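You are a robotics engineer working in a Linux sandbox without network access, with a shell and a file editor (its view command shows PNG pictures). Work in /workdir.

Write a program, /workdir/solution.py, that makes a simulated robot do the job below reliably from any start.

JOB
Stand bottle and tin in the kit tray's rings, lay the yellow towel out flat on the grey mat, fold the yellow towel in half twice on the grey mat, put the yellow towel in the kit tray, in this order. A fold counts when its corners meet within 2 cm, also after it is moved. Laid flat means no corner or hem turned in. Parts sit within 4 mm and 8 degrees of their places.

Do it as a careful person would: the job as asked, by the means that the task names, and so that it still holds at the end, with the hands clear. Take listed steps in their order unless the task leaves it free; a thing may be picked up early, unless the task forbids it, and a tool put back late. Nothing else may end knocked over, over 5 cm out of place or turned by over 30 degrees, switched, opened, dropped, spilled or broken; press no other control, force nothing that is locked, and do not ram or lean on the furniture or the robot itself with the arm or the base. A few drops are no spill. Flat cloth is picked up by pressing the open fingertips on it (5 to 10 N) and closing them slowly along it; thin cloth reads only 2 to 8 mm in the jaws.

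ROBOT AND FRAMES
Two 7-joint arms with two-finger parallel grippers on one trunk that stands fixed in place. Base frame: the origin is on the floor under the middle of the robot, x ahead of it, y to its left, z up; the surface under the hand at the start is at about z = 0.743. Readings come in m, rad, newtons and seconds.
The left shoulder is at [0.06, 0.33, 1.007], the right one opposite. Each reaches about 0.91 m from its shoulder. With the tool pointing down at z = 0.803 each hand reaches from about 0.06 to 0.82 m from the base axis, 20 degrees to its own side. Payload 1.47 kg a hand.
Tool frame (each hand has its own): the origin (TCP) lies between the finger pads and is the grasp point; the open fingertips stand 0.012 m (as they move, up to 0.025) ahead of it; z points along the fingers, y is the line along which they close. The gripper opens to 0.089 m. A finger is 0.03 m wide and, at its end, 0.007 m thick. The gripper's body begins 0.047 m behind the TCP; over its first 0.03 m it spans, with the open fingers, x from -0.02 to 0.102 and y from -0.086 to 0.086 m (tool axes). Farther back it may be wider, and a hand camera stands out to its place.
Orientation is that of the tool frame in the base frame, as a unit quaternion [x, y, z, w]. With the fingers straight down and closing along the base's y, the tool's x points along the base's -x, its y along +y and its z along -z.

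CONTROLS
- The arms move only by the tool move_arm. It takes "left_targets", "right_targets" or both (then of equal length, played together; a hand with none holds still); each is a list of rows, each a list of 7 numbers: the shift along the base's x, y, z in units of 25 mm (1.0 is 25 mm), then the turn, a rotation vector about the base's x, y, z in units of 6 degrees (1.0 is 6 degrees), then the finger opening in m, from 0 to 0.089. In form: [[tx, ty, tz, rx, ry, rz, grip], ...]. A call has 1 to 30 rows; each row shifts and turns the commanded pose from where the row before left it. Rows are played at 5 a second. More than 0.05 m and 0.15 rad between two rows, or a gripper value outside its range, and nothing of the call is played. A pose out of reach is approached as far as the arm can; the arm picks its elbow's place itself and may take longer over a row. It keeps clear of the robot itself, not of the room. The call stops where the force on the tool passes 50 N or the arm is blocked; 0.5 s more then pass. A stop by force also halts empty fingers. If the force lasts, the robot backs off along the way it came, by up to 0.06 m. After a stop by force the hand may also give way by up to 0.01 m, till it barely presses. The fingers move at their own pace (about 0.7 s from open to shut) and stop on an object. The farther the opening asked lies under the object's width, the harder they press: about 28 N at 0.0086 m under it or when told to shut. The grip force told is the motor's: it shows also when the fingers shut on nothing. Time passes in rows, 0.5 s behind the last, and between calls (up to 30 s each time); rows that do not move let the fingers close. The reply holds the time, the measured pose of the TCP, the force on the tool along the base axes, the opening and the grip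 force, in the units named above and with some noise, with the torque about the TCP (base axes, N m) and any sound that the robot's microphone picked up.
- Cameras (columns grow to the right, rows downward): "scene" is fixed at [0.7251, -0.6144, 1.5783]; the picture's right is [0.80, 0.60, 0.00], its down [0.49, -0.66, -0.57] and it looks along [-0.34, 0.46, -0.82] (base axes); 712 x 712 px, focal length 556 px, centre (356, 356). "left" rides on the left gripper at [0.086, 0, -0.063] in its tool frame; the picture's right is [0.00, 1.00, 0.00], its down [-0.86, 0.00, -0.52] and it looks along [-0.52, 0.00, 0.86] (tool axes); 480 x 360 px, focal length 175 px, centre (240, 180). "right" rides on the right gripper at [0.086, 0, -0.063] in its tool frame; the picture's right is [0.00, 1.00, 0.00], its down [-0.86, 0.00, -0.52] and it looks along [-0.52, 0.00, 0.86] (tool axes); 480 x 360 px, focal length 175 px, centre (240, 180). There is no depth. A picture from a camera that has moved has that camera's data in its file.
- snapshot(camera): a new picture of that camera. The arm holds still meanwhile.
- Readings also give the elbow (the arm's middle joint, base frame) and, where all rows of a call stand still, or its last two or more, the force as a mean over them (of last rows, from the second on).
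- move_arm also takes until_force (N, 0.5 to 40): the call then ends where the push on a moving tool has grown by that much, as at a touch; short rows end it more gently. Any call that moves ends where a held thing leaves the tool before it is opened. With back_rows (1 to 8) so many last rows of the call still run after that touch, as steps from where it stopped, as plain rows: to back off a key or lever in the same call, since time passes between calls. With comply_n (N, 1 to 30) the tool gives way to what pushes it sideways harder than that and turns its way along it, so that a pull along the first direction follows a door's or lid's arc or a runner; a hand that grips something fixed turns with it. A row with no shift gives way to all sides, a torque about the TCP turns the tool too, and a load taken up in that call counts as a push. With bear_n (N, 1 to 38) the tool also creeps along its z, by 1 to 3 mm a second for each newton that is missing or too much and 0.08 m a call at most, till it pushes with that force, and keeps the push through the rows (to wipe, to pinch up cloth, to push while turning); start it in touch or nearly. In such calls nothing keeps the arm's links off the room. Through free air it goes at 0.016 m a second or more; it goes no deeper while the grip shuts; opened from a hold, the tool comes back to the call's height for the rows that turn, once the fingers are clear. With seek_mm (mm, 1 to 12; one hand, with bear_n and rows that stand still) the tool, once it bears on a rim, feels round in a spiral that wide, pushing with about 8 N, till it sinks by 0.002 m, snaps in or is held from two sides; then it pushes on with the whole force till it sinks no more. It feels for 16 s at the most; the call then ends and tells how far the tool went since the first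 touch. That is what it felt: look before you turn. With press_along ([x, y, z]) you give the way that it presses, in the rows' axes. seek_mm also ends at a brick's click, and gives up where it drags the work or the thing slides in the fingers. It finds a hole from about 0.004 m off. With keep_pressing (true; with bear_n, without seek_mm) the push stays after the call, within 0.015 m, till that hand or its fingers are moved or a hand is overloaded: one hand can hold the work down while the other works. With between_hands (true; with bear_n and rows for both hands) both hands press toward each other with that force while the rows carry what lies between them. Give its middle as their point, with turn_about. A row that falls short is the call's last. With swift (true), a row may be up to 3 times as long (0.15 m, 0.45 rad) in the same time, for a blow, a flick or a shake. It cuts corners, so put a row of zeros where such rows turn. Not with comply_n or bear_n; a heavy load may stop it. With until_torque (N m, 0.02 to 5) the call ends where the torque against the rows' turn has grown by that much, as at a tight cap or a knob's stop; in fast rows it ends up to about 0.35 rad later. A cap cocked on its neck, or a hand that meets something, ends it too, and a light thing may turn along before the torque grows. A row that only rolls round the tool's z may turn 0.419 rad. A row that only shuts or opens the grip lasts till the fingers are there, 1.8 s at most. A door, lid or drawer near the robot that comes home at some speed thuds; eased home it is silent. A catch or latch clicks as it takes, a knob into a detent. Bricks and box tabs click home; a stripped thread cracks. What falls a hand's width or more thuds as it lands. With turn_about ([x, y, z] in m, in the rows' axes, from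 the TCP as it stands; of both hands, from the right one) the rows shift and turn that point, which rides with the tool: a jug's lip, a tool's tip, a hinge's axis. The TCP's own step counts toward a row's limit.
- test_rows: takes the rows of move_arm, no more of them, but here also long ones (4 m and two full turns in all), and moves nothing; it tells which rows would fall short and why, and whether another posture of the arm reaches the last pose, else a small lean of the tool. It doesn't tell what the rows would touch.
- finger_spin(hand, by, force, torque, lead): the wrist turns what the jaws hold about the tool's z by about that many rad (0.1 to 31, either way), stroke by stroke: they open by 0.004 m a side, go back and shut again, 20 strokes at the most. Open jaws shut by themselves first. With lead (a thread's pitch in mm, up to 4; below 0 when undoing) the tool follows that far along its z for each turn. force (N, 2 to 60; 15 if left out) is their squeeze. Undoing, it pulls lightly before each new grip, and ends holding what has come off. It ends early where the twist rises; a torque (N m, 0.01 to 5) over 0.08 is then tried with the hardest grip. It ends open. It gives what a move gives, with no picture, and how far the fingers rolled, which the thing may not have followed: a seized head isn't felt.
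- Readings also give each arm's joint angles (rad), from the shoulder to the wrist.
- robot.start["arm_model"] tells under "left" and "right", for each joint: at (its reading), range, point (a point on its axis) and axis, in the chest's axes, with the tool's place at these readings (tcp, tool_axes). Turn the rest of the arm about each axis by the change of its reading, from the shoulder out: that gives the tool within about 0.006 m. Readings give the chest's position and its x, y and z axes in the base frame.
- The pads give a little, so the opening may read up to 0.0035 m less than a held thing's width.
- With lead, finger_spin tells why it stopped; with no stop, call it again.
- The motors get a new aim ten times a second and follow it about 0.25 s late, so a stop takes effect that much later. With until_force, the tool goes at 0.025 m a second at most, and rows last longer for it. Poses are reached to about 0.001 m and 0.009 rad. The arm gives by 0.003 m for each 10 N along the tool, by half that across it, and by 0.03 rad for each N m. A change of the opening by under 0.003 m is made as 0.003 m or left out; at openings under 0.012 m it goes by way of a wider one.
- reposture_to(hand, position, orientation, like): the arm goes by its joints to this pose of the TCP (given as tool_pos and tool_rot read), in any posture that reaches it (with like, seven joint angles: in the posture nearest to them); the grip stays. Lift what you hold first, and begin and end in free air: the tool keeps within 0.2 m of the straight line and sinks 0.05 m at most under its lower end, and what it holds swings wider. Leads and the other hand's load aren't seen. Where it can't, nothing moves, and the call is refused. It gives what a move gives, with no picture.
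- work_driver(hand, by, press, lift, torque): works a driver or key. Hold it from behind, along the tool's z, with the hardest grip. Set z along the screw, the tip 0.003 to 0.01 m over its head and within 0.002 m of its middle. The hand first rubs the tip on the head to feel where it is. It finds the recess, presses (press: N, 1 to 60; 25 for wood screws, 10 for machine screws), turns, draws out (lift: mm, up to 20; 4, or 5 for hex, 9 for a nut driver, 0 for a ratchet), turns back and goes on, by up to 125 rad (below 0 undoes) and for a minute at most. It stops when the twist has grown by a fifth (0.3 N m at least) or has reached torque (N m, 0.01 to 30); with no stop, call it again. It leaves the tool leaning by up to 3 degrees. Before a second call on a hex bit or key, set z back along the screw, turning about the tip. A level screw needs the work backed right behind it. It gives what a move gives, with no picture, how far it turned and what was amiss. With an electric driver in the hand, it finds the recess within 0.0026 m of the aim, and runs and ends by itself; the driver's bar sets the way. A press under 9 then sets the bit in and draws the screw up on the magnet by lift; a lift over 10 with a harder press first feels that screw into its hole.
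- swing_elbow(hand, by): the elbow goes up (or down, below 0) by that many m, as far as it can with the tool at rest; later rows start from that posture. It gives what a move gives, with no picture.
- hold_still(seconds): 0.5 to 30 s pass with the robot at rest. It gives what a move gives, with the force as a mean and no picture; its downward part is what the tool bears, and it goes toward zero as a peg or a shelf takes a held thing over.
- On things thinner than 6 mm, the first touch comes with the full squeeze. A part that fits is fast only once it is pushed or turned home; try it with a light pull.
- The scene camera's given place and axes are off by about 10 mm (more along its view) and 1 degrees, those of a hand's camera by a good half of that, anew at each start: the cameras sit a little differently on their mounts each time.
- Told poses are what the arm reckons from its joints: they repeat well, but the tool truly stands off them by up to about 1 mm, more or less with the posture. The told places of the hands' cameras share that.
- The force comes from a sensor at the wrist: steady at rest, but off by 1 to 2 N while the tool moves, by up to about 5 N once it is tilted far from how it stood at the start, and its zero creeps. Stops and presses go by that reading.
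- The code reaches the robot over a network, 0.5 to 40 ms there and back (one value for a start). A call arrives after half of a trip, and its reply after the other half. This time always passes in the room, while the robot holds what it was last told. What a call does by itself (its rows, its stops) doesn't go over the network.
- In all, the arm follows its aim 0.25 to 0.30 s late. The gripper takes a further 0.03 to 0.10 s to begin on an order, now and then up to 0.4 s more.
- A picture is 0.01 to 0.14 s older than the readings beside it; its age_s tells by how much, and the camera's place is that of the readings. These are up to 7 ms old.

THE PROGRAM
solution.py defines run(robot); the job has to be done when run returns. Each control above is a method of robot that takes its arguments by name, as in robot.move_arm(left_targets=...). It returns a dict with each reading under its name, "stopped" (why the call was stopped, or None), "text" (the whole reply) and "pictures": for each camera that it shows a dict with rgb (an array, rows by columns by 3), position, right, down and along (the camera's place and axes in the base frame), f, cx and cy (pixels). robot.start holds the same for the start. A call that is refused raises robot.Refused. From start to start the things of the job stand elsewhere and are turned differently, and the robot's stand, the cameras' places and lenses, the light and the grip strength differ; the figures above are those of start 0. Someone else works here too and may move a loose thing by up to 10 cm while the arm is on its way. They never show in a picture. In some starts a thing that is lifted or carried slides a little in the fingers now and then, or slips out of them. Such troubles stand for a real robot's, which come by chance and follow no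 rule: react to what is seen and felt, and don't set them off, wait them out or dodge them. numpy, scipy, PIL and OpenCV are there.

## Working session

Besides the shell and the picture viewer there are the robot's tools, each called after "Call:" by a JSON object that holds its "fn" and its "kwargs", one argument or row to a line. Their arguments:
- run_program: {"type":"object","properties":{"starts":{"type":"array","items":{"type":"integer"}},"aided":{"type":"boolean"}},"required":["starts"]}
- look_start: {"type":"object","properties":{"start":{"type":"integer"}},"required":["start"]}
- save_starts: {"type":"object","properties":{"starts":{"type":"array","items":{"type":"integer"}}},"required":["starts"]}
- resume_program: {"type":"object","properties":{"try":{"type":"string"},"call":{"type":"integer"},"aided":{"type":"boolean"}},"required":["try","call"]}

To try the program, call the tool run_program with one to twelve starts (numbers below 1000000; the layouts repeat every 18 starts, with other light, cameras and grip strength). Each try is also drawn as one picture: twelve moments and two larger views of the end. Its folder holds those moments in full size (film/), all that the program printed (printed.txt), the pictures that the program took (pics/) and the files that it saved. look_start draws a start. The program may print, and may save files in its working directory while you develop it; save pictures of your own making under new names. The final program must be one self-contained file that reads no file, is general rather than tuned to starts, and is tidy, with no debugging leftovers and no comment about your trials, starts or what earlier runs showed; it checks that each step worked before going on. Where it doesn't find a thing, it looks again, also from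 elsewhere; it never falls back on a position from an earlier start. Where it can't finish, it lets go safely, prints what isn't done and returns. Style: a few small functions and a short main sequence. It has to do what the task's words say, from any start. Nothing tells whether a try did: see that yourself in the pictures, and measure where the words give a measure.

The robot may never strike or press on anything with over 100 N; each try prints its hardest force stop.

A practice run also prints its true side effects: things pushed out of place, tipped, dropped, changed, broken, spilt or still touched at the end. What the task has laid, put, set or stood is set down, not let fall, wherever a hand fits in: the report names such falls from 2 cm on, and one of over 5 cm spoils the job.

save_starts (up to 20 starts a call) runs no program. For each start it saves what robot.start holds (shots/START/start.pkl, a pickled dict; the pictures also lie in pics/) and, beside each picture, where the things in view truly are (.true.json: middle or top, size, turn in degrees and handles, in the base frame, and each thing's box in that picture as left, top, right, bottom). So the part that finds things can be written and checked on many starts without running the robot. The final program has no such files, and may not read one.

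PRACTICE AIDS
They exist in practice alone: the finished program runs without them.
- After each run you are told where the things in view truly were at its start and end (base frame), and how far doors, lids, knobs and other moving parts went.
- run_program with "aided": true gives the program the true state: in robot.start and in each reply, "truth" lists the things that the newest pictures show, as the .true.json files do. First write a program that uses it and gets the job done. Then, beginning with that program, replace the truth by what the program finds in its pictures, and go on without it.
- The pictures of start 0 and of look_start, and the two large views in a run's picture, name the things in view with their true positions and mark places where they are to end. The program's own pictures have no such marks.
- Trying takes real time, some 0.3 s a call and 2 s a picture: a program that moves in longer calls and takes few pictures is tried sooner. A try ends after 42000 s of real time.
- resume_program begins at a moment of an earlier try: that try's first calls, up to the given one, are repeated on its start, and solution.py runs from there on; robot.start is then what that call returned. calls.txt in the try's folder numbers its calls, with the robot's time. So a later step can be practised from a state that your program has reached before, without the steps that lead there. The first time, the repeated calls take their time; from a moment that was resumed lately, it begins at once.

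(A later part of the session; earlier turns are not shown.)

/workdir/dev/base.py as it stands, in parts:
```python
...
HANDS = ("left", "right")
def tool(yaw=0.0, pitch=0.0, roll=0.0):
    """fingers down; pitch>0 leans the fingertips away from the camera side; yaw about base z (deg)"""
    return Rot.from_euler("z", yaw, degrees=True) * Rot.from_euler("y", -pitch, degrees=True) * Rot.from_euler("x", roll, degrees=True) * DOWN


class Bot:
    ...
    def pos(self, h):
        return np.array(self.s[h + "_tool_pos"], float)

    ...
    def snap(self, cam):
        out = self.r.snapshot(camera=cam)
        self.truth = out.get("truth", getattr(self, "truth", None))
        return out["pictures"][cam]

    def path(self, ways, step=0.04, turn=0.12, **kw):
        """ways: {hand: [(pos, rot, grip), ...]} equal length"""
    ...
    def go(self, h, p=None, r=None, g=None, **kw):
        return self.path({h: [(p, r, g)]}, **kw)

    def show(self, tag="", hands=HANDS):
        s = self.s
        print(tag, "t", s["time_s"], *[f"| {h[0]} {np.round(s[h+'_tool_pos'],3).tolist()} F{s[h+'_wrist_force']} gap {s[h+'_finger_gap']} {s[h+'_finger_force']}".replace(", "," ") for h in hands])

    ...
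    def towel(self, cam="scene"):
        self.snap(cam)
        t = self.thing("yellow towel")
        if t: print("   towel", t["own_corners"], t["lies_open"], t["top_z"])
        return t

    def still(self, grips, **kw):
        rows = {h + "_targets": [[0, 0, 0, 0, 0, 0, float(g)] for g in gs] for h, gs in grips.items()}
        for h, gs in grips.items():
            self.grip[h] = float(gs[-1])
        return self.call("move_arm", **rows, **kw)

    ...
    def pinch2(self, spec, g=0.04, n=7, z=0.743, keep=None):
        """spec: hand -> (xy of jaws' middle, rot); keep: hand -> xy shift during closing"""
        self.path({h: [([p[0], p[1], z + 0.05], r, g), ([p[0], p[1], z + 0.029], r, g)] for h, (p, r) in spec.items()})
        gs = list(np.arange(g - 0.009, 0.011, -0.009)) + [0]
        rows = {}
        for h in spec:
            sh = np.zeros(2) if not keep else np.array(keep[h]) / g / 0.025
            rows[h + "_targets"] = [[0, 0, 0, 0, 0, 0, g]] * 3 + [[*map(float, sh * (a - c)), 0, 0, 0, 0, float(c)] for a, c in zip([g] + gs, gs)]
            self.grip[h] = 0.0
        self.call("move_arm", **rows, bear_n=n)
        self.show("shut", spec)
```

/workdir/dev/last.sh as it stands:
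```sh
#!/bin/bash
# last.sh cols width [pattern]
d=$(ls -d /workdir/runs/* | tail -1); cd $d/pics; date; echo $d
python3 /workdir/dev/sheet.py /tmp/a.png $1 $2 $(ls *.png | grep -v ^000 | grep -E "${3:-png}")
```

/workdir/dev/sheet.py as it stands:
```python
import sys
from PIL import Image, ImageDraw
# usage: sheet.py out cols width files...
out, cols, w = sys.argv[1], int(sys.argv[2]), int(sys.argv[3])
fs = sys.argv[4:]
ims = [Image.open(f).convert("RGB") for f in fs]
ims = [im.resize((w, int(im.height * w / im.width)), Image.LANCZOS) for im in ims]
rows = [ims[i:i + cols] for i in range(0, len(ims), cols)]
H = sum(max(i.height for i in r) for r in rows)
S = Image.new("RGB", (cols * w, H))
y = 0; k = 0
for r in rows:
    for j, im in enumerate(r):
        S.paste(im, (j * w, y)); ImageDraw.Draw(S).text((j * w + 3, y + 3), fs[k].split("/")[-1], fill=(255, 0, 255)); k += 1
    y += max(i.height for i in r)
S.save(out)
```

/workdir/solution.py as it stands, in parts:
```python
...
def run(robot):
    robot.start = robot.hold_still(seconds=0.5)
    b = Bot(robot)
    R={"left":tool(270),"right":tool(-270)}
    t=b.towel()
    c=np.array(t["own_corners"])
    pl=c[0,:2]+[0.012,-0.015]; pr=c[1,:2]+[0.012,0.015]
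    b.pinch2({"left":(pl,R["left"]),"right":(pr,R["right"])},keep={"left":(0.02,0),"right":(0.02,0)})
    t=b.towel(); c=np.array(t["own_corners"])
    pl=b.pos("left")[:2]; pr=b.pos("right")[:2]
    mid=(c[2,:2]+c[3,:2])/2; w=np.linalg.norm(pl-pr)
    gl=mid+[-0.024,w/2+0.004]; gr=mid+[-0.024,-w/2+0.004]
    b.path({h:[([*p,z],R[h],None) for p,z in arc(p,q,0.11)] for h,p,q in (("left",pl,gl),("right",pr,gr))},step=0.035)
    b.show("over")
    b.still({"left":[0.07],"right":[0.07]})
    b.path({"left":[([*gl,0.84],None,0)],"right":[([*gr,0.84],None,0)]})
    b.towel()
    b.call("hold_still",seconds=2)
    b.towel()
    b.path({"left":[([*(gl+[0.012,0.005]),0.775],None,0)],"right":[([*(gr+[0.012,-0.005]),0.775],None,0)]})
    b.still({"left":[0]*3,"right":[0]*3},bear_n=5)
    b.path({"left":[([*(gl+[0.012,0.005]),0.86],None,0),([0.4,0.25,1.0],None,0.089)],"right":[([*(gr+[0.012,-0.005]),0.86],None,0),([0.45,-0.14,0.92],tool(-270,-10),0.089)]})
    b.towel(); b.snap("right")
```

View /tmp/a.png

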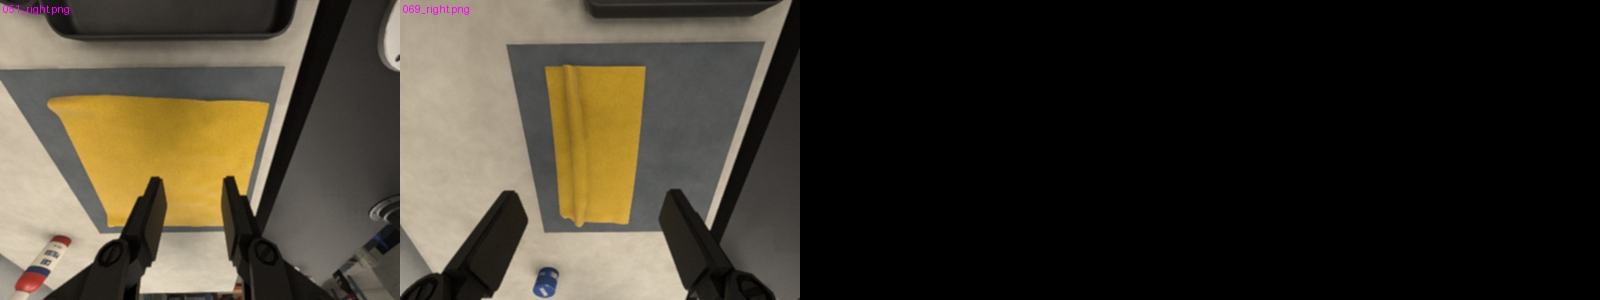

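```bash
cd /workdir && cat > dev/e3.py <<'EOF'
def arc(p,q,H,end=0.012):
    return [(p+(q-p)*u,0.768+dz) for u,dz in ((0.03,0.27*H),(0.15,0.68*H),(0.35,0.95*H),(0.55,H),(0.75,0.77*H),(0.92,0.36*H),(1,end))]
def run(robot):
    robot.start = robot.hold_still(seconds=0.5)
    b = Bot(robot)
    R={"left":tool(270),"right":tool(-270)}
    t=b.towel()
    c=np.array(t["own_corners"])
    G={"left":0.018,"right":0.024}; g=0.032
    pl=c[0,:2]+[G["left"]-g/2,-0.013]; pr=c[1,:2]+[G["right"]-g/2,0.013]
    b.pinch2({"left":(pl,R["left"]),"right":(pr,R["right"])},g=g,keep={"left":(g/2,0),"right":(g/2,0)})
    b.snap("left"); b.snap("right")
    t=b.towel(); c=np.array(t["own_corners"])
    pl=b.pos("left")[:2]; pr=b.pos("right")[:2]
    mid=(c[2,:2]+c[3,:2])/2; w=np.linalg.norm(pl-pr)
    gl=mid+[-0.02,w/2+0.004]; gr=mid+[-0.02,-w/2+0.004]
    b.path({h:[([*p,z],R[h],None) for p,z in arc(p,q,0.11)] for h,p,q in (("left",pl,gl),("right",pr,gr))},step=0.035)
    b.show("over"); b.towel()
    b.snap("left"); b.snap("right")
    b.still({"left":[0.07],"right":[0.07]})
    b.snap("left"); b.snap("right")
    b.towel()
EOF
cat dev/base.py dev/e3.py > solution.py
cat > dev/zoom.py <<'EOF'
import sys,glob,os
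from PIL import Image, ImageDraw
# zoom.py cols width x0 y0 x1 y1 [n_last] : crops hand pictures of last run
d=sorted(glob.glob('/workdir/runs/*'))[-1]
cols,w=int(sys.argv[1]),int(sys.argv[2]); box=tuple(map(int,sys.argv[3:7]))
fs=[f for f in sorted(glob.glob(d+'/pics/*.png')) if 'scene' not in f and '/000' not in f]
if len(sys.argv)>7: fs=fs[-int(sys.argv[7]):]
h=w*(box[3]-box[1])//(box[2]-box[0])
S=Image.new("RGB",(cols*w,h*((len(fs)+cols-1)//cols)))
for i,f in enumerate(fs):
    S.paste(Image.open(f).crop(box).resize((w,h),Image.BICUBIC),((i%cols)*w,(i//cols)*h))
    ImageDraw.Draw(S).text(((i%cols)*w+3,(i//cols)*h+3),os.path.basename(f),fill=(255,0,255))
S.save('/tmp/a.png'); print(d, open(d+'/calls.txt').read().strip().split('\n')[-1])
EOF
```

```text
(no output)
```

Call:
{"fn": "resume_program", "kwargs": {
  "try": "010_start0",
  "call": 38,
  "aided": true
}}

```text
start 0: the program ran to its end; ended at 68 s after 15 calls; force stops 0; side effects: polishing towel is still touched; picture: runs/012_start0/film.png
truly, at the start (base frame, m): polish bottle middle [0.681, 0.111, 0.801], turned -45.0 degrees; wax tin middle [0.585, 0.234, 0.76], turned -76.0 degrees; yellow towel middle [0.304, 0.205, 0.758], its own corners [[0.215, 0.309, 0.759], [0.288, 0.253, 0.741], [0.276, 0.049, 0.744], [0.428, 0.167, 0.741]], 32% lying open; grey mat top [0.395, -0.095, 0.743], turned -90.0 degrees; kit tray top [0.348, -0.413, 0.744], turned -90.0 degrees; kit tray middle [0.381, -0.413, 0.757], turned -90.0 degrees
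truly, at the end (base frame, m): polish bottle middle [0.681, 0.111, 0.801], turned -45.0 degrees; wax tin middle [0.585, 0.234, 0.76], turned -76.0 degrees; yellow towel middle [0.426, -0.123, 0.749], its own corners [[0.267, -0.088, 0.744], [0.483, -0.24, 0.763], [0.513, -0.252, 0.744], [0.515, 0.039, 0.753]], 59% lying open; kit tray top [0.348, -0.413, 0.744], turned -90.0 degrees; kit tray middle [0.381, -0.413, 0.757], turned -90.0 degrees
   towel [[0.232, 0.06, 0.744], [0.226, -0.23, 0.744], [0.522, -0.24, 0.744], [0.52, 0.038, 0.752]] 0.99 0.759
shut t 64.0 | l [0.25 0.047 0.769] F[2.3 -0.6 1.2] gap 0.0 22.8 | r [0.25 -0.216 0.769] F[-0.7 0.1 1.3] gap 0.0015 27.9
   towel [[0.234, 0.058, 0.744], [0.251, -0.228, 0.744], [0.513, -0.252, 0.744], [0.52, 0.036, 0.753]] 0.96 0.759
over t 67.0 | l [0.497 0.027 0.777] F[0.8 -0.4 0.2] gap 0.0 22.9 | r [0.497 -0.236 0.778] F[-0.2 -0.6 0.9] gap 0.0015 27.8
   towel [[0.272, -0.089, 0.744], [0.498, -0.248, 0.753], [0.513, -0.252, 0.744], [0.514, 0.039, 0.753]] 0.58 0.778
   towel [[0.267, -0.088, 0.744], [0.483, -0.24, 0.763], [0.513, -0.252, 0.744], [0.515, 0.039, 0.753]] 0.59 0.778
```

```bash
cd /workdir; python3 dev/zoom.py 6 300 150 140 330 280 6
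```

```text
/workdir/runs/012_start0 53 68.4 s snapshot
```

View /tmp/a.png

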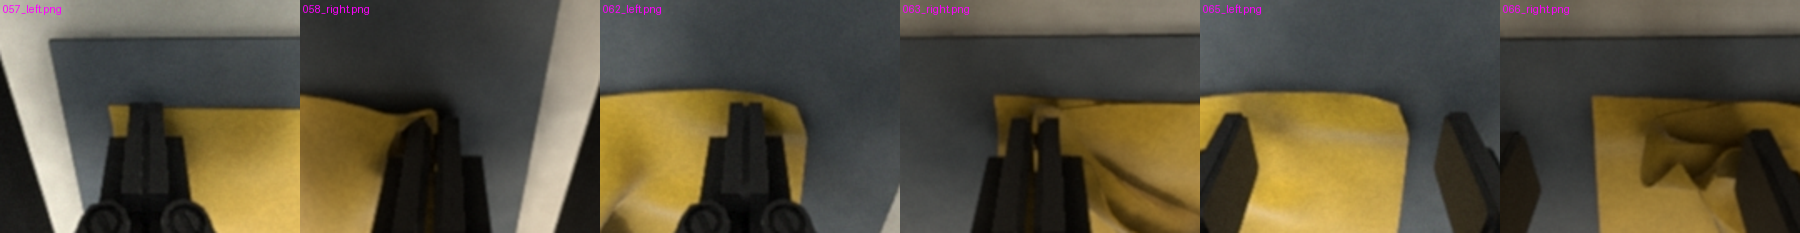

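```bash
cd /workdir && python3 - <<'EOF'
s=open('dev/base.py').read()
s=s.replace('''        gs = list(np.arange(g - 0.009, 0.011, -0.009)) + [0]
        rows = {}''','''        self.still({h: [g] * 6 for h in spec}, bear_n=n)
        self.show("press", spec)
        gs = list(np.arange(g - 0.009, 0.011, -0.009)) + [0]
        rows = {}''').replace("[[0, 0, 0, 0, 0, 0, g]] * 3 + [[*map","[[*map").replace("z + 0.029], r, g)","z + 0.027], r, g)")
open('dev/base.py','w').write(s)
s=open('dev/e3.py').read()
s=s.replace('G={"left":0.018,"right":0.024}; g=0.032','G={"left":0.029,"right":0.025}; g=0.036')
s=s.replace('''    b.snap("left"); b.snap("right")
    t=b.towel(); c''','''    t=b.towel(); c''')
s=s.replace("w=np.linalg.norm(pl-pr)","w=np.linalg.norm(pl-pr)-0.004").replace("mid+[-0.02,","mid+[-0.024,")
s=s.replace('''    b.still({"left":[0.07],"right":[0.07]})
''','''    b.path({h:[([q[0]+0.012,q[1],0.777],None,0.025),([q[0]+0.025,q[1],0.776],None,0.03)] for h,q in (("left",gl),("right",gr))},step=0.012)
    b.snap("left"); b.snap("right"); b.towel()
    b.path({h:[([q[0]+0.06,q[1],0.776],None,0.03),([q[0]+0.06,q[1],0.82],None,0.03),([q[0]+0.0,q[1],0.86],None,0.06)] for h,q in (("left",gl),("right",gr))},step=0.015)
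''')
open('dev/e3.py','w').write(s)
EOF
cat dev/base.py dev/e3.py > solution.py
```

```text
(no output)
```

Call:
{"fn": "resume_program", "kwargs": {
  "try": "010_start0",
  "call": 38,
  "aided": true
}}

```text
start 0: the program ran to its end; ended at 73 s after 18 calls; force stops 0; side effects: none; picture: runs/013_start0/film.png
truly, at the start (base frame, m): polish bottle middle [0.681, 0.111, 0.801], turned -45.0 degrees; wax tin middle [0.585, 0.234, 0.76], turned -76.0 degrees; yellow towel middle [0.304, 0.205, 0.758], its own corners [[0.215, 0.309, 0.759], [0.288, 0.253, 0.741], [0.276, 0.049, 0.744], [0.428, 0.167, 0.741]], 32% lying open; grey mat top [0.395, -0.095, 0.743], turned -90.0 degrees; kit tray top [0.348, -0.413, 0.744], turned -90.0 degrees; kit tray middle [0.381, -0.413, 0.757], turned -90.0 degrees
truly, at the end (base frame, m): polish bottle middle [0.681, 0.111, 0.801], turned -45.0 degrees; wax tin middle [0.585, 0.234, 0.76], turned -76.0 degrees; yellow towel middle [0.459, -0.101, 0.746], its own corners [[0.545, 0.032, 0.757], [0.527, -0.249, 0.756], [0.512, -0.251, 0.744], [0.521, 0.039, 0.744]], 51% lying open; kit tray top [0.348, -0.413, 0.744], turned -90.0 degrees; kit tray middle [0.381, -0.413, 0.757], turned -90.0 degrees
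   towel [[0.232, 0.06, 0.744], [0.226, -0.23, 0.744], [0.522, -0.24, 0.744], [0.52, 0.038, 0.752]] 0.99 0.759
press t 64.2 | l [0.244 0.047 0.769] F[0.2 1.7 5.7] gap 0.036 0.6 | r [0.235 -0.216 0.768] F[0.2 -2.0 6.3] gap 0.0364 0.6
shut t 65.3 | l [0.26 0.046 0.769] F[1.4 0.9 5.4] gap 0.0027 7.0 | r [0.252 -0.216 0.768] F[1.2 10.5 26.5] gap 0.0024 5.7
   towel [[0.259, 0.059, 0.744], [0.252, -0.229, 0.743], [0.513, -0.25, 0.744], [0.517, 0.038, 0.754]] 0.91 0.758
over t 68.4 | l [0.492 0.028 0.777] F[0.2 -1.4 0.8] gap 0.0027 6.8 | r [0.491 -0.232 0.778] F[0.7 -0.2 1.3] gap 0.0024 6.3
   towel [[0.491, 0.04, 0.751], [0.49, -0.246, 0.753], [0.513, -0.251, 0.744], [0.521, 0.038, 0.749]] 0.47 0.765
   towel [[0.519, 0.025, 0.773], [0.502, -0.247, 0.757], [0.512, -0.251, 0.744], [0.52, 0.039, 0.749]] 0.49 0.773
   towel [[0.545, 0.032, 0.757], [0.527, -0.249, 0.756], [0.512, -0.251, 0.744], [0.521, 0.039, 0.744]] 0.51 0.758
```

```bash
cd /workdir; python3 dev/zoom.py 6 300 120 100 360 300 6
```

```text
/workdir/runs/013_start0 56 72.6 s snapshot
```

View /tmp/a.png

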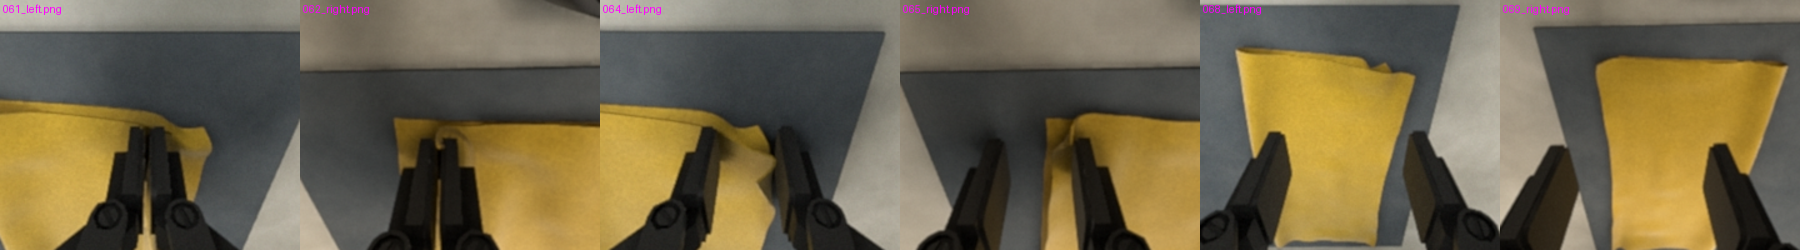

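```bash
cd /workdir && python3 - <<'EOF'
s=open('dev/base.py').read()
s=s.replace('''        self.path({h: [([p[0], p[1], z + 0.05], r, g), ([p[0], p[1], z + 0.027], r, g)] for h, (p, r) in spec.items()})
''','''        self.path({h: [([p[0], p[1], z + 0.06], r, g)] for h, (p, r) in spec.items()})
        self.path({h: [([p[0], p[1], z + 0.028], r, g)] for h, (p, r) in spec.items()}, step=0.016)
''')
s+='''

def arc(p,q,H,end=0.012):
    return [(p+(q-p)*u,0.768+dz) for u,dz in ((0.03,0.27*H),(0.15,0.68*H),(0.35,0.95*H),(0.55,H),(0.75,0.77*H),(0.92,0.36*H),(1,end))]
'''
open('dev/base.py','w').write(s)
EOF
cat > dev/e4.py <<'EOF'
def run(robot):
    robot.start = robot.hold_still(seconds=0.5)
    b = Bot(robot)
    t=b.towel(); c=np.array(t["own_corners"])
    P={"left":c[0,:2]+[-0.002,-0.01],"right":c[1,:2]+[-0.002,0.01]}
    b.path({h:[([*P[h],0.80],None,0)] for h in HANDS})
    b.path({h:[([*P[h],0.772],None,0)] for h in HANDS},step=0.015)
    b.still({"left":[0]*5,"right":[0]*5},bear_n=5)
    b.show("pressed")
    b.path({"left":[([*P["left"],0.86],None,0),([0.35,0.3,1.0],None,0.089)],"right":[([*P["right"],0.86],None,0),([0.46,0.02,0.86],tool(-180),0.04)]})
    t=b.towel(); b.snap("right")
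    g=0.044
    p=np.array([0.465,0.038-0.032+g/2])
    b.pinch2({"right":(p,tool(-180))},g=g,keep={"right":(0,-g/2)})
    b.snap("right"); b.towel()
    p=b.pos("right")[:2]; q=np.array([0.46,-0.25+0.024])
    b.path({"right":[([*a,z],tool(-180),None) for a,z in arc(p,q,0.11,0.016)]},step=0.035)
    b.show("over"); b.snap("right"); b.towel()
    b.still({"right":[0.07]})
    b.path({"right":[([*q,0.84],None,None),([0.44,-0.18,0.9],tool(-180,-20),0.089)]})
    b.snap("right"); b.towel()
EOF
cat dev/base.py dev/e4.py > solution.py
```

```text
(no output)
```

Call:
{"fn": "resume_program", "kwargs": {
  "try": "013_start0",
  "call": 56,
  "aided": true
}}

```text
start 0: the program ran to its end; ended at 93 s after 21 calls; force stops 0; side effects: none; picture: runs/014_start0/film.png
truly, at the start (base frame, m): polish bottle middle [0.681, 0.111, 0.801], turned -45.0 degrees; wax tin middle [0.585, 0.234, 0.76], turned -76.0 degrees; yellow towel middle [0.304, 0.205, 0.758], its own corners [[0.215, 0.309, 0.759], [0.288, 0.253, 0.741], [0.276, 0.049, 0.744], [0.428, 0.167, 0.741]], 32% lying open; grey mat top [0.395, -0.095, 0.743], turned -90.0 degrees; kit tray top [0.348, -0.413, 0.744], turned -90.0 degrees; kit tray middle [0.381, -0.413, 0.757], turned -90.0 degrees
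truly, at the end (base frame, m): polish bottle middle [0.681, 0.111, 0.801], turned -45.0 degrees; wax tin middle [0.585, 0.234, 0.76], turned -76.0 degrees; yellow towel middle [0.457, -0.188, 0.749], its own corners [[0.538, -0.264, 0.746], [0.527, -0.25, 0.751], [0.512, -0.252, 0.744], [0.514, -0.252, 0.763]], 28% lying open; grey mat top [0.395, -0.095, 0.743], turned -90.0 degrees; kit tray top [0.348, -0.413, 0.744], turned -90.0 degrees; kit tray middle [0.381, -0.413, 0.757], turned -90.0 degrees
   towel [[0.545, 0.032, 0.757], [0.527, -0.249, 0.756], [0.512, -0.251, 0.744], [0.521, 0.039, 0.744]] 0.51 0.758
pressed t 77.6 | l [0.543 0.022 0.769] F[-1.8 1.1 5.3] gap 0.0 21.8 | r [0.525 -0.239 0.769] F[-2.1 -0.7 5.3] gap 0.0 23.0
   towel [[0.547, 0.033, 0.751], [0.527, -0.248, 0.752], [0.512, -0.252, 0.744], [0.521, 0.039, 0.744]] 0.51 0.758
press t 85.7 | r [0.466 0.028 0.768] F[-1.4 -1.3 7.4] gap 0.0444 2.0
shut t 87.0 | r [0.466 0.01 0.769] F[0.0 3.8 5.0] gap 0.0056 20.5
   towel [[0.534, 0.03, 0.777], [0.527, -0.248, 0.752], [0.512, -0.252, 0.744], [0.515, 0.035, 0.75]] 0.47 0.777
over t 90.0 | l [0.35 0.301 0.996] F[0.3 -0.3 0.1] gap 0.0887 0.3 | r [0.459 -0.23 0.78] F[0.5 0.0 0.9] gap 0.0053 20.1
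   towel [[0.532, -0.246, 0.785], [0.526, -0.248, 0.754], [0.512, -0.252, 0.744], [0.506, -0.205, 0.763]] 0.24 0.786
   towel [[0.538, -0.264, 0.746], [0.527, -0.25, 0.751], [0.512, -0.252, 0.744], [0.514, -0.252, 0.763]] 0.28 0.766
```

```bash
cd /workdir; python3 dev/zoom.py 4 400 60 40 420 320 4
```

```text
/workdir/runs/014_start0 77 92.9 s snapshot
```

View /tmp/a.png

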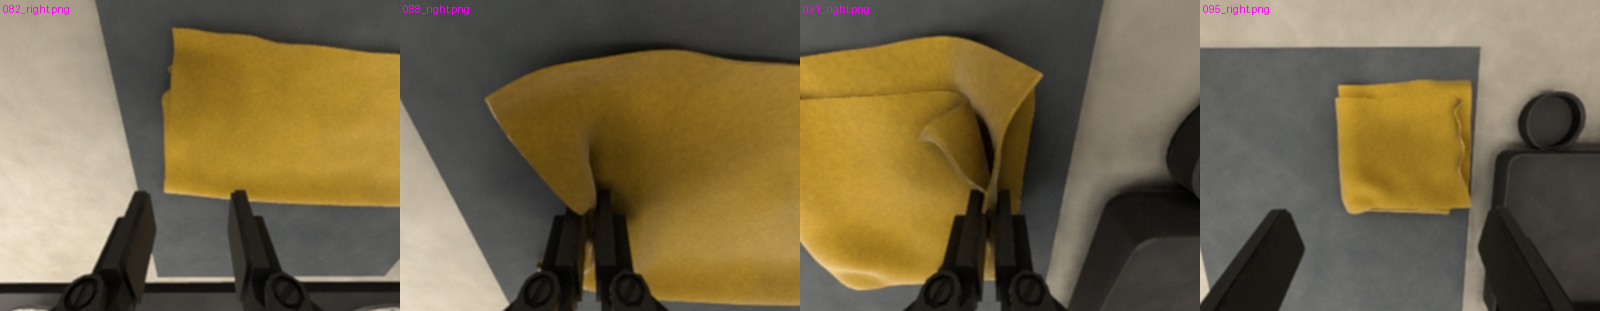

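```bash
cd /workdir && cat > dev/e5.py <<'EOF'
def run(robot):
    robot.start = robot.hold_still(seconds=0.5)
    b = Bot(robot)
    t=b.towel(); c=np.array(t["own_corners"])
    R=tool(-180)
    P=c[3,:2]+[-0.008,0.003]
    b.go("right",[*P,0.81],R,0)
    b.go("right",[*P,0.776],step=0.015)
    b.still({"right":[0]*5},bear_n=5)
    b.go("right",[*P,0.81],R,0)
    b.towel()
    g=0.05; ys=-0.112
    p=np.array([0.45,ys-0.034+g/2])
    b.go("right",[*p,0.83],R,g); b.snap("right")
    b.pinch2({"right":(p,R)},g=g,keep={"right":(0,-g/2)},z=0.747)
    b.snap("right"); b.towel()
    p=b.pos("right")[:2]
    b.path({"right":[([p[0],p[1]-0.01,0.81],R,None),([p[0],p[1]-0.05,0.88],R,None),([p[0],p[1]-0.11,0.95],R,None),([0.348,-0.49,0.95],R,None)]},step=0.03)
    b.show("over"); b.snap("right"); b.towel()
    b.path({"right":[([0.348,y,z],R,None) for y,z in ((-0.49,0.905),(-0.46,0.875),(-0.40,0.82),(-0.365,0.782))]},step=0.02)
    b.show("down"); b.snap("right"); b.towel()
    b.path({"right":[([0.348,-0.345,0.782],R,0.05),([0.348,-0.345,0.86],R,0.05),([0.348,-0.413,0.92],tool(-180,-20),0.089)]})
    b.snap("right"); b.towel()
EOF
cat dev/base.py dev/e5.py > solution.py
```

```text
(no output)
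```

Call:
{"fn": "resume_program", "kwargs": {
  "try": "014_start0",
  "call": 77,
  "aided": true
}}

```text
start 0: the program ran to its end; ended at 115 s after 24 calls; force stops 0; side effects: none; picture: runs/015_start0/film.png
truly, at the start (base frame, m): polish bottle middle [0.681, 0.111, 0.801], turned -45.0 degrees; wax tin middle [0.585, 0.234, 0.76], turned -76.0 degrees; yellow towel middle [0.304, 0.205, 0.758], its own corners [[0.215, 0.309, 0.759], [0.288, 0.253, 0.741], [0.276, 0.049, 0.744], [0.428, 0.167, 0.741]], 32% lying open; grey mat top [0.395, -0.095, 0.743], turned -90.0 degrees; kit tray top [0.348, -0.413, 0.744], turned -90.0 degrees; kit tray middle [0.381, -0.413, 0.757], turned -90.0 degrees
truly, at the end (base frame, m): polish bottle middle [0.681, 0.111, 0.801], turned -45.0 degrees; wax tin middle [0.585, 0.234, 0.76], turned -76.0 degrees; yellow towel middle [0.351, -0.422, 0.755], its own corners [[0.425, -0.492, 0.751], [0.421, -0.485, 0.754], [0.408, -0.468, 0.745], [0.406, -0.467, 0.77]], 23% lying open; grey mat top [0.395, -0.095, 0.743], turned -90.0 degrees; kit tray top [0.348, -0.413, 0.744], turned -90.0 degrees; kit tray middle [0.381, -0.413, 0.757], turned -90.0 degrees
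   towel [[0.538, -0.264, 0.746], [0.527, -0.25, 0.751], [0.512, -0.252, 0.744], [0.514, -0.252, 0.763]] 0.28 0.766
   towel [[0.541, -0.264, 0.744], [0.529, -0.251, 0.748], [0.512, -0.252, 0.744], [0.51, -0.253, 0.759]] 0.28 0.765
press t 103.7 | r [0.45 -0.121 0.768] F[-1.9 -0.6 6.9] gap 0.0508 1.1
shut t 105.8 | r [0.452 -0.143 0.771] F[1.2 3.4 5.2] gap 0.0036 11.3
   towel [[0.542, -0.265, 0.744], [0.529, -0.251, 0.748], [0.512, -0.252, 0.744], [0.515, -0.248, 0.758]] 0.25 0.769
over t 109.9 | l [0.349 0.301 0.997] F[0.1 -0.2 -0.1] gap 0.0887 0.1 | r [0.345 -0.493 0.946] F[0.4 0.0 -0.1] gap 0.0036 11.1
   towel [[0.411, -0.483, 0.79], [0.42, -0.483, 0.797], [0.405, -0.47, 0.79], [0.404, -0.515, 0.816]] 0.09 0.94
down t 113.3 | l [0.349 0.301 0.997] F[0.0 0.0 0.2] gap 0.0887 0.1 | r [0.348 -0.365 0.781] F[-0.4 0.0 0.2] gap 0.0036 12.0
   towel [[0.425, -0.492, 0.752], [0.421, -0.485, 0.755], [0.408, -0.468, 0.745], [0.406, -0.467, 0.77]] 0.22 0.775
   towel [[0.425, -0.492, 0.751], [0.421, -0.485, 0.754], [0.408, -0.468, 0.745], [0.406, -0.467, 0.77]] 0.23 0.776
```

```bash
cd /workdir; python3 dev/zoom.py 5 360 60 40 420 320 5
```

```text
/workdir/runs/015_start0 101 115.1 s snapshot
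```

View /tmp/a.png

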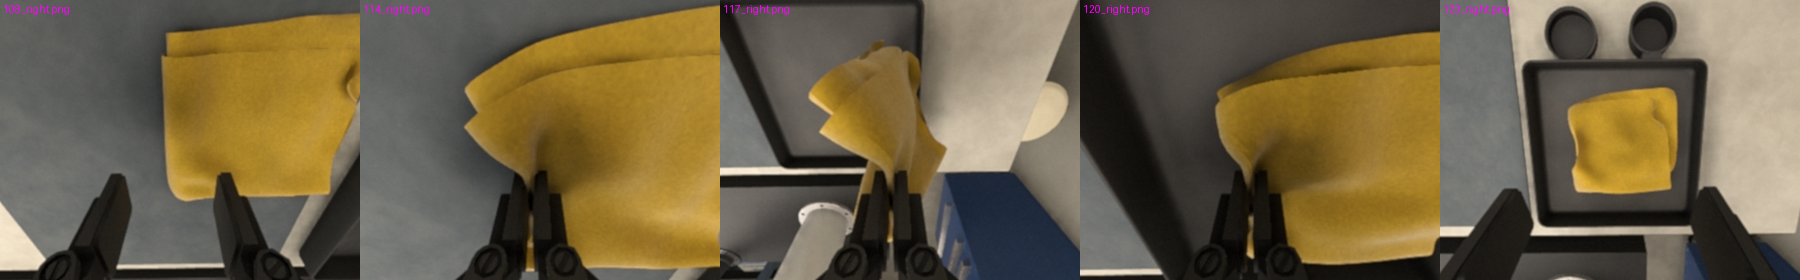

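```bash
cd /workdir && sed -n 39,46p runs/011_start0/calls.txt | tr '\n' ';' ; cat > dev/e6.py <<'EOF'
def run(robot):
    robot.start = robot.hold_still(seconds=0.5)
    b = Bot(robot)
    t=b.towel(); c=np.array(t["own_corners"])
    R={"left":tool(270),"right":tool(-270)}
    pl=b.pos("left")[:2]; pr=b.pos("right")[:2]
    mid=(c[2,:2]+c[3,:2])/2; w=np.linalg.norm(pl-pr)-0.006
    gl=mid+[-0.03,w/2+0.004]; gr=mid+[-0.03,-w/2+0.004]
    b.path({h:[([*p,z],R[h],None) for p,z in arc(p,q,0.11,0.03)] for h,p,q in (("left",pl,gl),("right",pr,gr))},step=0.035)
    b.show("over"); b.towel(); b.snap("right")
    b.still({"left":[0.08],"right":[0.08]})
    b.towel(); b.snap("right"); b.snap("left")
EOF
cat dev/base.py dev/e6.py > solution.py
```

```text
39 60.7 s hold_still;40 60.7 s snapshot;41 62.4 s move_arm;42 64.4 s move_arm;43 64.4 s snapshot;44 67.3 s move_arm;45 68.7 s move_arm;46 69.8 s move_arm;
```

Call:
{"fn": "resume_program", "kwargs": {
  "try": "011_start0",
  "call": 43,
  "aided": true
}}

```text
start 0: the program ran to its end; ended at 70 s after 9 calls; force stops 1, the hardest at 50 N; side effects: none; picture: runs/016_start0/film.png
truly, at the start (base frame, m): polish bottle middle [0.681, 0.111, 0.801], turned -45.0 degrees; wax tin middle [0.585, 0.234, 0.76], turned -76.0 degrees; yellow towel middle [0.304, 0.205, 0.758], its own corners [[0.215, 0.309, 0.759], [0.288, 0.253, 0.741], [0.276, 0.049, 0.744], [0.428, 0.167, 0.741]], 32% lying open; grey mat top [0.395, -0.095, 0.743], turned -90.0 degrees; kit tray top [0.348, -0.413, 0.744], turned -90.0 degrees; kit tray middle [0.381, -0.413, 0.757], turned -90.0 degrees
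truly, at the end (base frame, m): polish bottle middle [0.681, 0.111, 0.801], turned -45.0 degrees; wax tin middle [0.585, 0.234, 0.76], turned -76.0 degrees; yellow towel middle [0.456, -0.097, 0.747], its own corners [[0.488, 0.05, 0.76], [0.483, -0.242, 0.753], [0.524, -0.241, 0.744], [0.52, 0.039, 0.752]], 48% lying open; kit tray top [0.348, -0.413, 0.744], turned -90.0 degrees; kit tray middle [0.381, -0.413, 0.757], turned -90.0 degrees
   towel [[0.262, 0.06, 0.744], [0.258, -0.231, 0.744], [0.522, -0.24, 0.744], [0.52, 0.039, 0.752]] 0.93 0.759
over t 68.5 | l [0.492 0.031 0.798] F[0.2 -0.5 0.2] gap 0.0024 28.2 | r [0.492 -0.224 0.798] F[0.4 -0.2 0.3] gap 0.0024 28.1
   towel [[0.491, 0.046, 0.772], [0.492, -0.24, 0.773], [0.523, -0.24, 0.744], [0.52, 0.039, 0.752]] 0.48 0.787
   towel [[0.488, 0.05, 0.76], [0.483, -0.242, 0.753], [0.524, -0.241, 0.744], [0.52, 0.039, 0.752]] 0.48 0.771
```

```bash
cd /workdir; python3 dev/zoom.py 5 360 60 40 420 320 3
```

```text
/workdir/runs/016_start0 52 69.9 s snapshot
```

View /tmp/a.png

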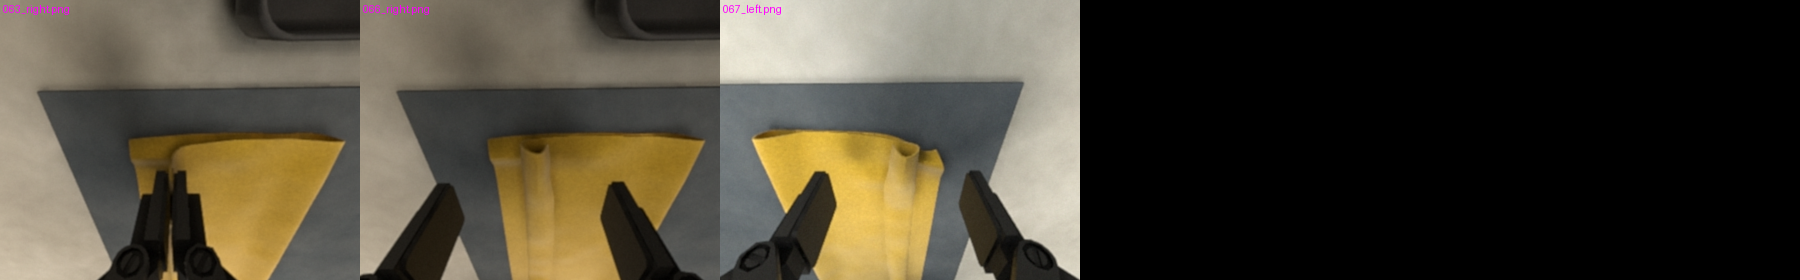

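```bash
cd /workdir && cat >> dev/base.py <<'EOF'


def spread(t):
    c=np.array(t["own_corners"])
    print("     pair mm", {f"{i}{j}": int(1000*np.linalg.norm(c[i]-c[j])) for i in range(4) for j in range(i) if np.linalg.norm(c[i]-c[j])<0.1})
EOF
cat > dev/e6.py <<'EOF'
def run(robot):
    robot.start = robot.hold_still(seconds=0.5)
    b = Bot(robot)
    t=b.towel(); c=np.array(t["own_corners"])[:,:2]
    R={"left":tool(270),"right":tool(-270)}
    pl=(c[0]+c[3])/2+[0,-0.012]; pr=(c[1]+c[2])/2+[0,0.016]
    b.pinch2({"left":(pl,R["left"]),"right":(pr,R["right"])},g=0.04)
    b.towel()
    P={"left":pl,"right":pr}
    b.path({h:[([*P[h],0.85],R[h],None),([P[h][0]-0.04,P[h][1],0.925],R[h],None),([P[h][0]-0.08,P[h][1],0.925],R[h],None)] for h in HANDS},step=0.03)
    b.show("up"); b.towel(); b.snap("right")
    b.path({h:[([P[h][0]+dx,P[h][1],z],R[h],None) for dx,z in ((-0.06,0.90),(0.02,0.83),(0.06,0.79),(0.085,0.775))] for h in HANDS},step=0.025)
    b.show("down"); b.towel()
    b.still({"left":[0.06],"right":[0.06]})
    b.path({"left":[([pl[0]+0.085,pl[1],0.86],None,None),([0.35,0.3,1.0],None,0.089)],"right":[([pr[0]+0.085,pr[1],0.86],None,None),([0.42,-0.095,0.9],tool(-180,-10),0.089)]})
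    spread(b.towel()); b.snap("right")
EOF
cat dev/base.py dev/e6.py > solution.py
```

```text
(no output)
```

Call:
{"fn": "resume_program", "kwargs": {
  "try": "010_start0",
  "call": 38,
  "aided": true
}}

```text
start 0: the program ran to its end; ended at 80 s after 16 calls; force stops 0; side effects: none; picture: runs/017_start0/film.png
truly, at the start (base frame, m): polish bottle middle [0.681, 0.111, 0.801], turned -45.0 degrees; wax tin middle [0.585, 0.234, 0.76], turned -76.0 degrees; yellow towel middle [0.304, 0.205, 0.758], its own corners [[0.215, 0.309, 0.759], [0.288, 0.253, 0.741], [0.276, 0.049, 0.744], [0.428, 0.167, 0.741]], 32% lying open; grey mat top [0.395, -0.095, 0.743], turned -90.0 degrees; kit tray top [0.348, -0.413, 0.744], turned -90.0 degrees; kit tray middle [0.381, -0.413, 0.757], turned -90.0 degrees
truly, at the end (base frame, m): polish bottle middle [0.681, 0.111, 0.801], turned -45.0 degrees; wax tin middle [0.585, 0.234, 0.76], turned -76.0 degrees; yellow towel middle [0.395, -0.093, 0.745], its own corners [[0.328, 0.059, 0.744], [0.326, -0.236, 0.747], [0.327, -0.243, 0.75], [0.332, 0.05, 0.744]], 51% lying open; grey mat top [0.395, -0.095, 0.743], turned -90.0 degrees; kit tray top [0.348, -0.413, 0.744], turned -90.0 degrees; kit tray middle [0.381, -0.413, 0.757], turned -90.0 degrees
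   towel [[0.232, 0.06, 0.744], [0.226, -0.23, 0.744], [0.522, -0.24, 0.744], [0.52, 0.038, 0.752]] 0.99 0.759
press t 64.8 | l [0.376 0.037 0.769] F[-0.6 0.1 5.1] gap 0.0399 0.1 | r [0.375 -0.219 0.769] F[-0.7 -2.7 4.2] gap 0.0399 0.3
shut t 69.5 | l [0.378 0.036 0.77] F[1.1 0.0 6.9] gap 0.0024 27.9 | r [0.376 -0.218 0.769] F[0.0 0.2 7.7] gap 0.0024 27.7
   towel [[0.244, 0.061, 0.744], [0.245, -0.234, 0.744], [0.511, -0.246, 0.744], [0.504, 0.043, 0.754]] 0.92 0.758
up t 71.7 | l [0.294 0.039 0.921] F[0.3 -0.5 0.1] gap 0.0024 27.9 | r [0.292 -0.22 0.922] F[0.1 0.1 0.1] gap 0.0024 27.7
   towel [[0.286, 0.058, 0.762], [0.286, -0.234, 0.765], [0.282, -0.241, 0.763], [0.293, 0.047, 0.768]] 0.08 0.911
down t 74.7 | l [0.461 0.037 0.775] F[-0.4 -0.1 0.8] gap 0.0024 27.2 | r [0.459 -0.219 0.775] F[-0.2 0.0 0.4] gap 0.0024 27.7
   towel [[0.328, 0.059, 0.744], [0.326, -0.236, 0.747], [0.327, -0.243, 0.75], [0.332, 0.05, 0.744]] 0.49 0.763
   towel [[0.328, 0.059, 0.744], [0.326, -0.236, 0.747], [0.327, -0.243, 0.75], [0.332, 0.05, 0.744]] 0.51 0.753
     pair mm {'21': 7, '30': 9}
```

```bash
cd /workdir; python3 dev/zoom.py 2 480 0 0 480 360 2
```

```text
/workdir/runs/017_start0 54 79.9 s snapshot
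```

View /tmp/a.png

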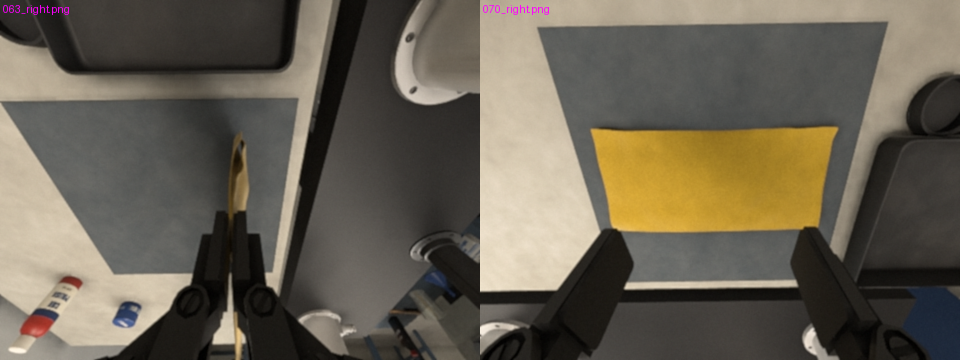

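```bash
cd /workdir && cat > dev/e7.py <<'EOF'
def run(robot):
    robot.start = robot.hold_still(seconds=0.5)
    b = Bot(robot)
    t=b.towel(); c=np.array(t["own_corners"])[:,:2]
    R=tool(-180)
    p=c.mean(0)+[0.072,0]
    b.pinch2({"right":(p,R)},g=0.05,n=8,z=0.745)
    b.towel(); b.snap("right")
    b.path({"right":[([*p,0.85],R,None),([p[0],p[1]-0.04,0.925],R,None),([p[0],p[1]-0.08,0.93],R,None)]},step=0.03)
    b.show("up",["right"]); b.towel(); b.snap("right")
    b.path({"right":[([p[0],p[1]+dx,z],R,None) for dx,z in ((-0.06,0.905),(0.02,0.835),(0.06,0.795),(0.085,0.778))]},step=0.025)
    b.show("down",["right"]); b.towel(); b.snap("right")
    b.still({"right":[0.06]})
    b.path({"right":[([p[0],p[1]+0.085,0.86],None,None),([0.40,-0.095,0.88],tool(-180,-10),0.089)]})
    spread(b.towel()); b.snap("right")
EOF
cat dev/base.py dev/e7.py > solution.py
```

```text
(no output)
```

Call:
{"fn": "resume_program", "kwargs": {
  "try": "017_start0",
  "call": 54,
  "aided": true
}}

```text
start 0: the program ran to its end; ended at 96 s after 18 calls; force stops 0; side effects: none; picture: runs/018_start0/film.png
truly, at the start (base frame, m): polish bottle middle [0.681, 0.111, 0.801], turned -45.0 degrees; wax tin middle [0.585, 0.234, 0.76], turned -76.0 degrees; yellow towel middle [0.304, 0.205, 0.758], its own corners [[0.215, 0.309, 0.759], [0.288, 0.253, 0.741], [0.276, 0.049, 0.744], [0.428, 0.167, 0.741]], 32% lying open; grey mat top [0.395, -0.095, 0.743], turned -90.0 degrees; kit tray top [0.348, -0.413, 0.744], turned -90.0 degrees; kit tray middle [0.381, -0.413, 0.757], turned -90.0 degrees
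truly, at the end (base frame, m): polish bottle middle [0.681, 0.111, 0.801], turned -45.0 degrees; wax tin middle [0.585, 0.234, 0.76], turned -76.0 degrees; yellow towel middle [0.404, -0.09, 0.753], its own corners [[0.331, -0.131, 0.744], [0.319, -0.135, 0.75], [0.403, -0.221, 0.753], [0.446, -0.071, 0.744]], 32% lying open; grey mat top [0.395, -0.095, 0.743], turned -90.0 degrees; kit tray top [0.348, -0.413, 0.744], turned -90.0 degrees; kit tray middle [0.381, -0.413, 0.757], turned -90.0 degrees
   towel [[0.328, 0.059, 0.744], [0.326, -0.236, 0.747], [0.327, -0.243, 0.75], [0.332, 0.05, 0.744]] 0.51 0.753
press t 84.8 | r [0.4 -0.092 0.767] F[-2.3 -1.8 7.1] gap 0.0503 1.4
shut t 87.5 | r [0.401 -0.092 0.769] F[0.2 0.2 7.0] gap 0.002 27.9
   towel [[0.322, 0.037, 0.744], [0.324, -0.216, 0.746], [0.327, -0.242, 0.753], [0.333, 0.049, 0.748]] 0.47 0.774
up t 89.7 | r [0.398 -0.173 0.926] F[-0.2 0.4 -0.4] gap 0.002 27.9
   towel [[0.33, -0.154, 0.767], [0.355, -0.211, 0.766], [0.363, -0.235, 0.752], [0.447, -0.073, 0.748]] 0.18 0.915
down t 92.7 | r [0.401 -0.008 0.779] F[0.4 -0.9 0.8] gap 0.002 28.0
   towel [[0.331, -0.131, 0.744], [0.321, -0.132, 0.754], [0.404, -0.222, 0.751], [0.446, -0.071, 0.744]] 0.31 0.777
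   towel [[0.331, -0.131, 0.744], [0.319, -0.135, 0.75], [0.403, -0.221, 0.753], [0.446, -0.071, 0.744]] 0.32 0.78
     pair mm {'10': 14}
```

```bash
cd /workdir; python3 dev/zoom.py 4 400 0 0 480 360 4
```

```text
/workdir/runs/018_start0 72 95.6 s snapshot
```

View /tmp/a.png

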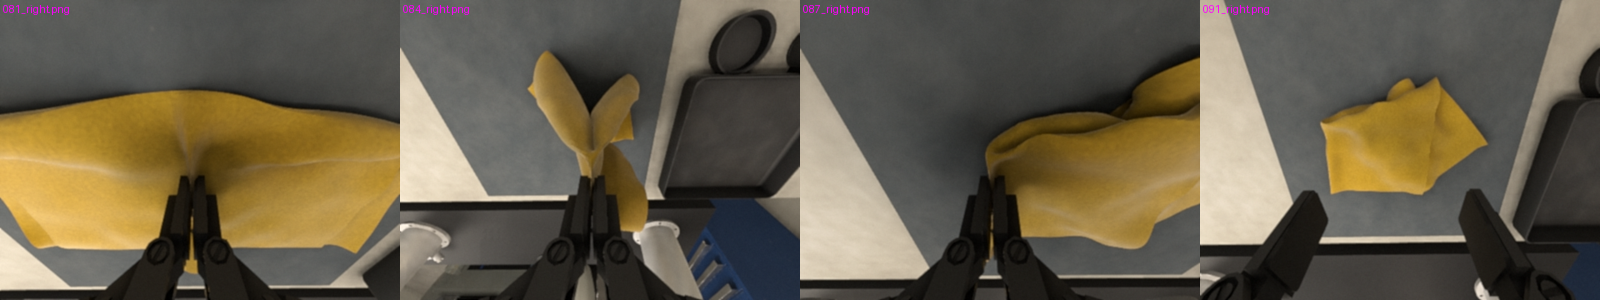

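```bash
cd /workdir
cat > dev/e7.py <<'EOF'
def run(robot):
    robot.start = robot.hold_still(seconds=0.5)
    b = Bot(robot)
    t=b.towel(); c=np.array(t["own_corners"])[:,:2]
    R=tool(-180)
    g=0.044; G=0.030
    eL=(c[0]+c[3])/2; eR=(c[1]+c[2])/2
    p=eL+[0.068,-G+g/2]
    b.pinch2({"right":(p,R)},g=g,keep={"right":(0,-g/2)},z=0.744)
    b.towel(); b.snap("right")
    p=b.pos("right")[:2]; q=eR+[0.068,0.026]
    roll=30
    way=[]
    A=arc(p,q,0.11,0.012)
    for k,(a,z) in enumerate(A):
        r=Rot.from_euler("x",roll*max(0,k-2)/4,degrees=True)*R
        tip=np.array([*a,z-0.0245])
        way.append((tip-r.apply([0,0,0.0245]),r,None))
    b.path({"right":way},step=0.035)
    b.show("over",["right"]); b.snap("right"); b.towel()
    b.still({"right":[0.03]})
    b.towel()
    p=b.pos("right")
    b.path({"right":[(p+[0,-0.03,0.05],None,None),([0.40,-0.16,0.88],tool(-180,-10),0.089)]})
    spread(b.towel()); b.snap("right")
EOF
cat dev/base.py dev/e7.py > solution.py
```

```text
(no output)
```

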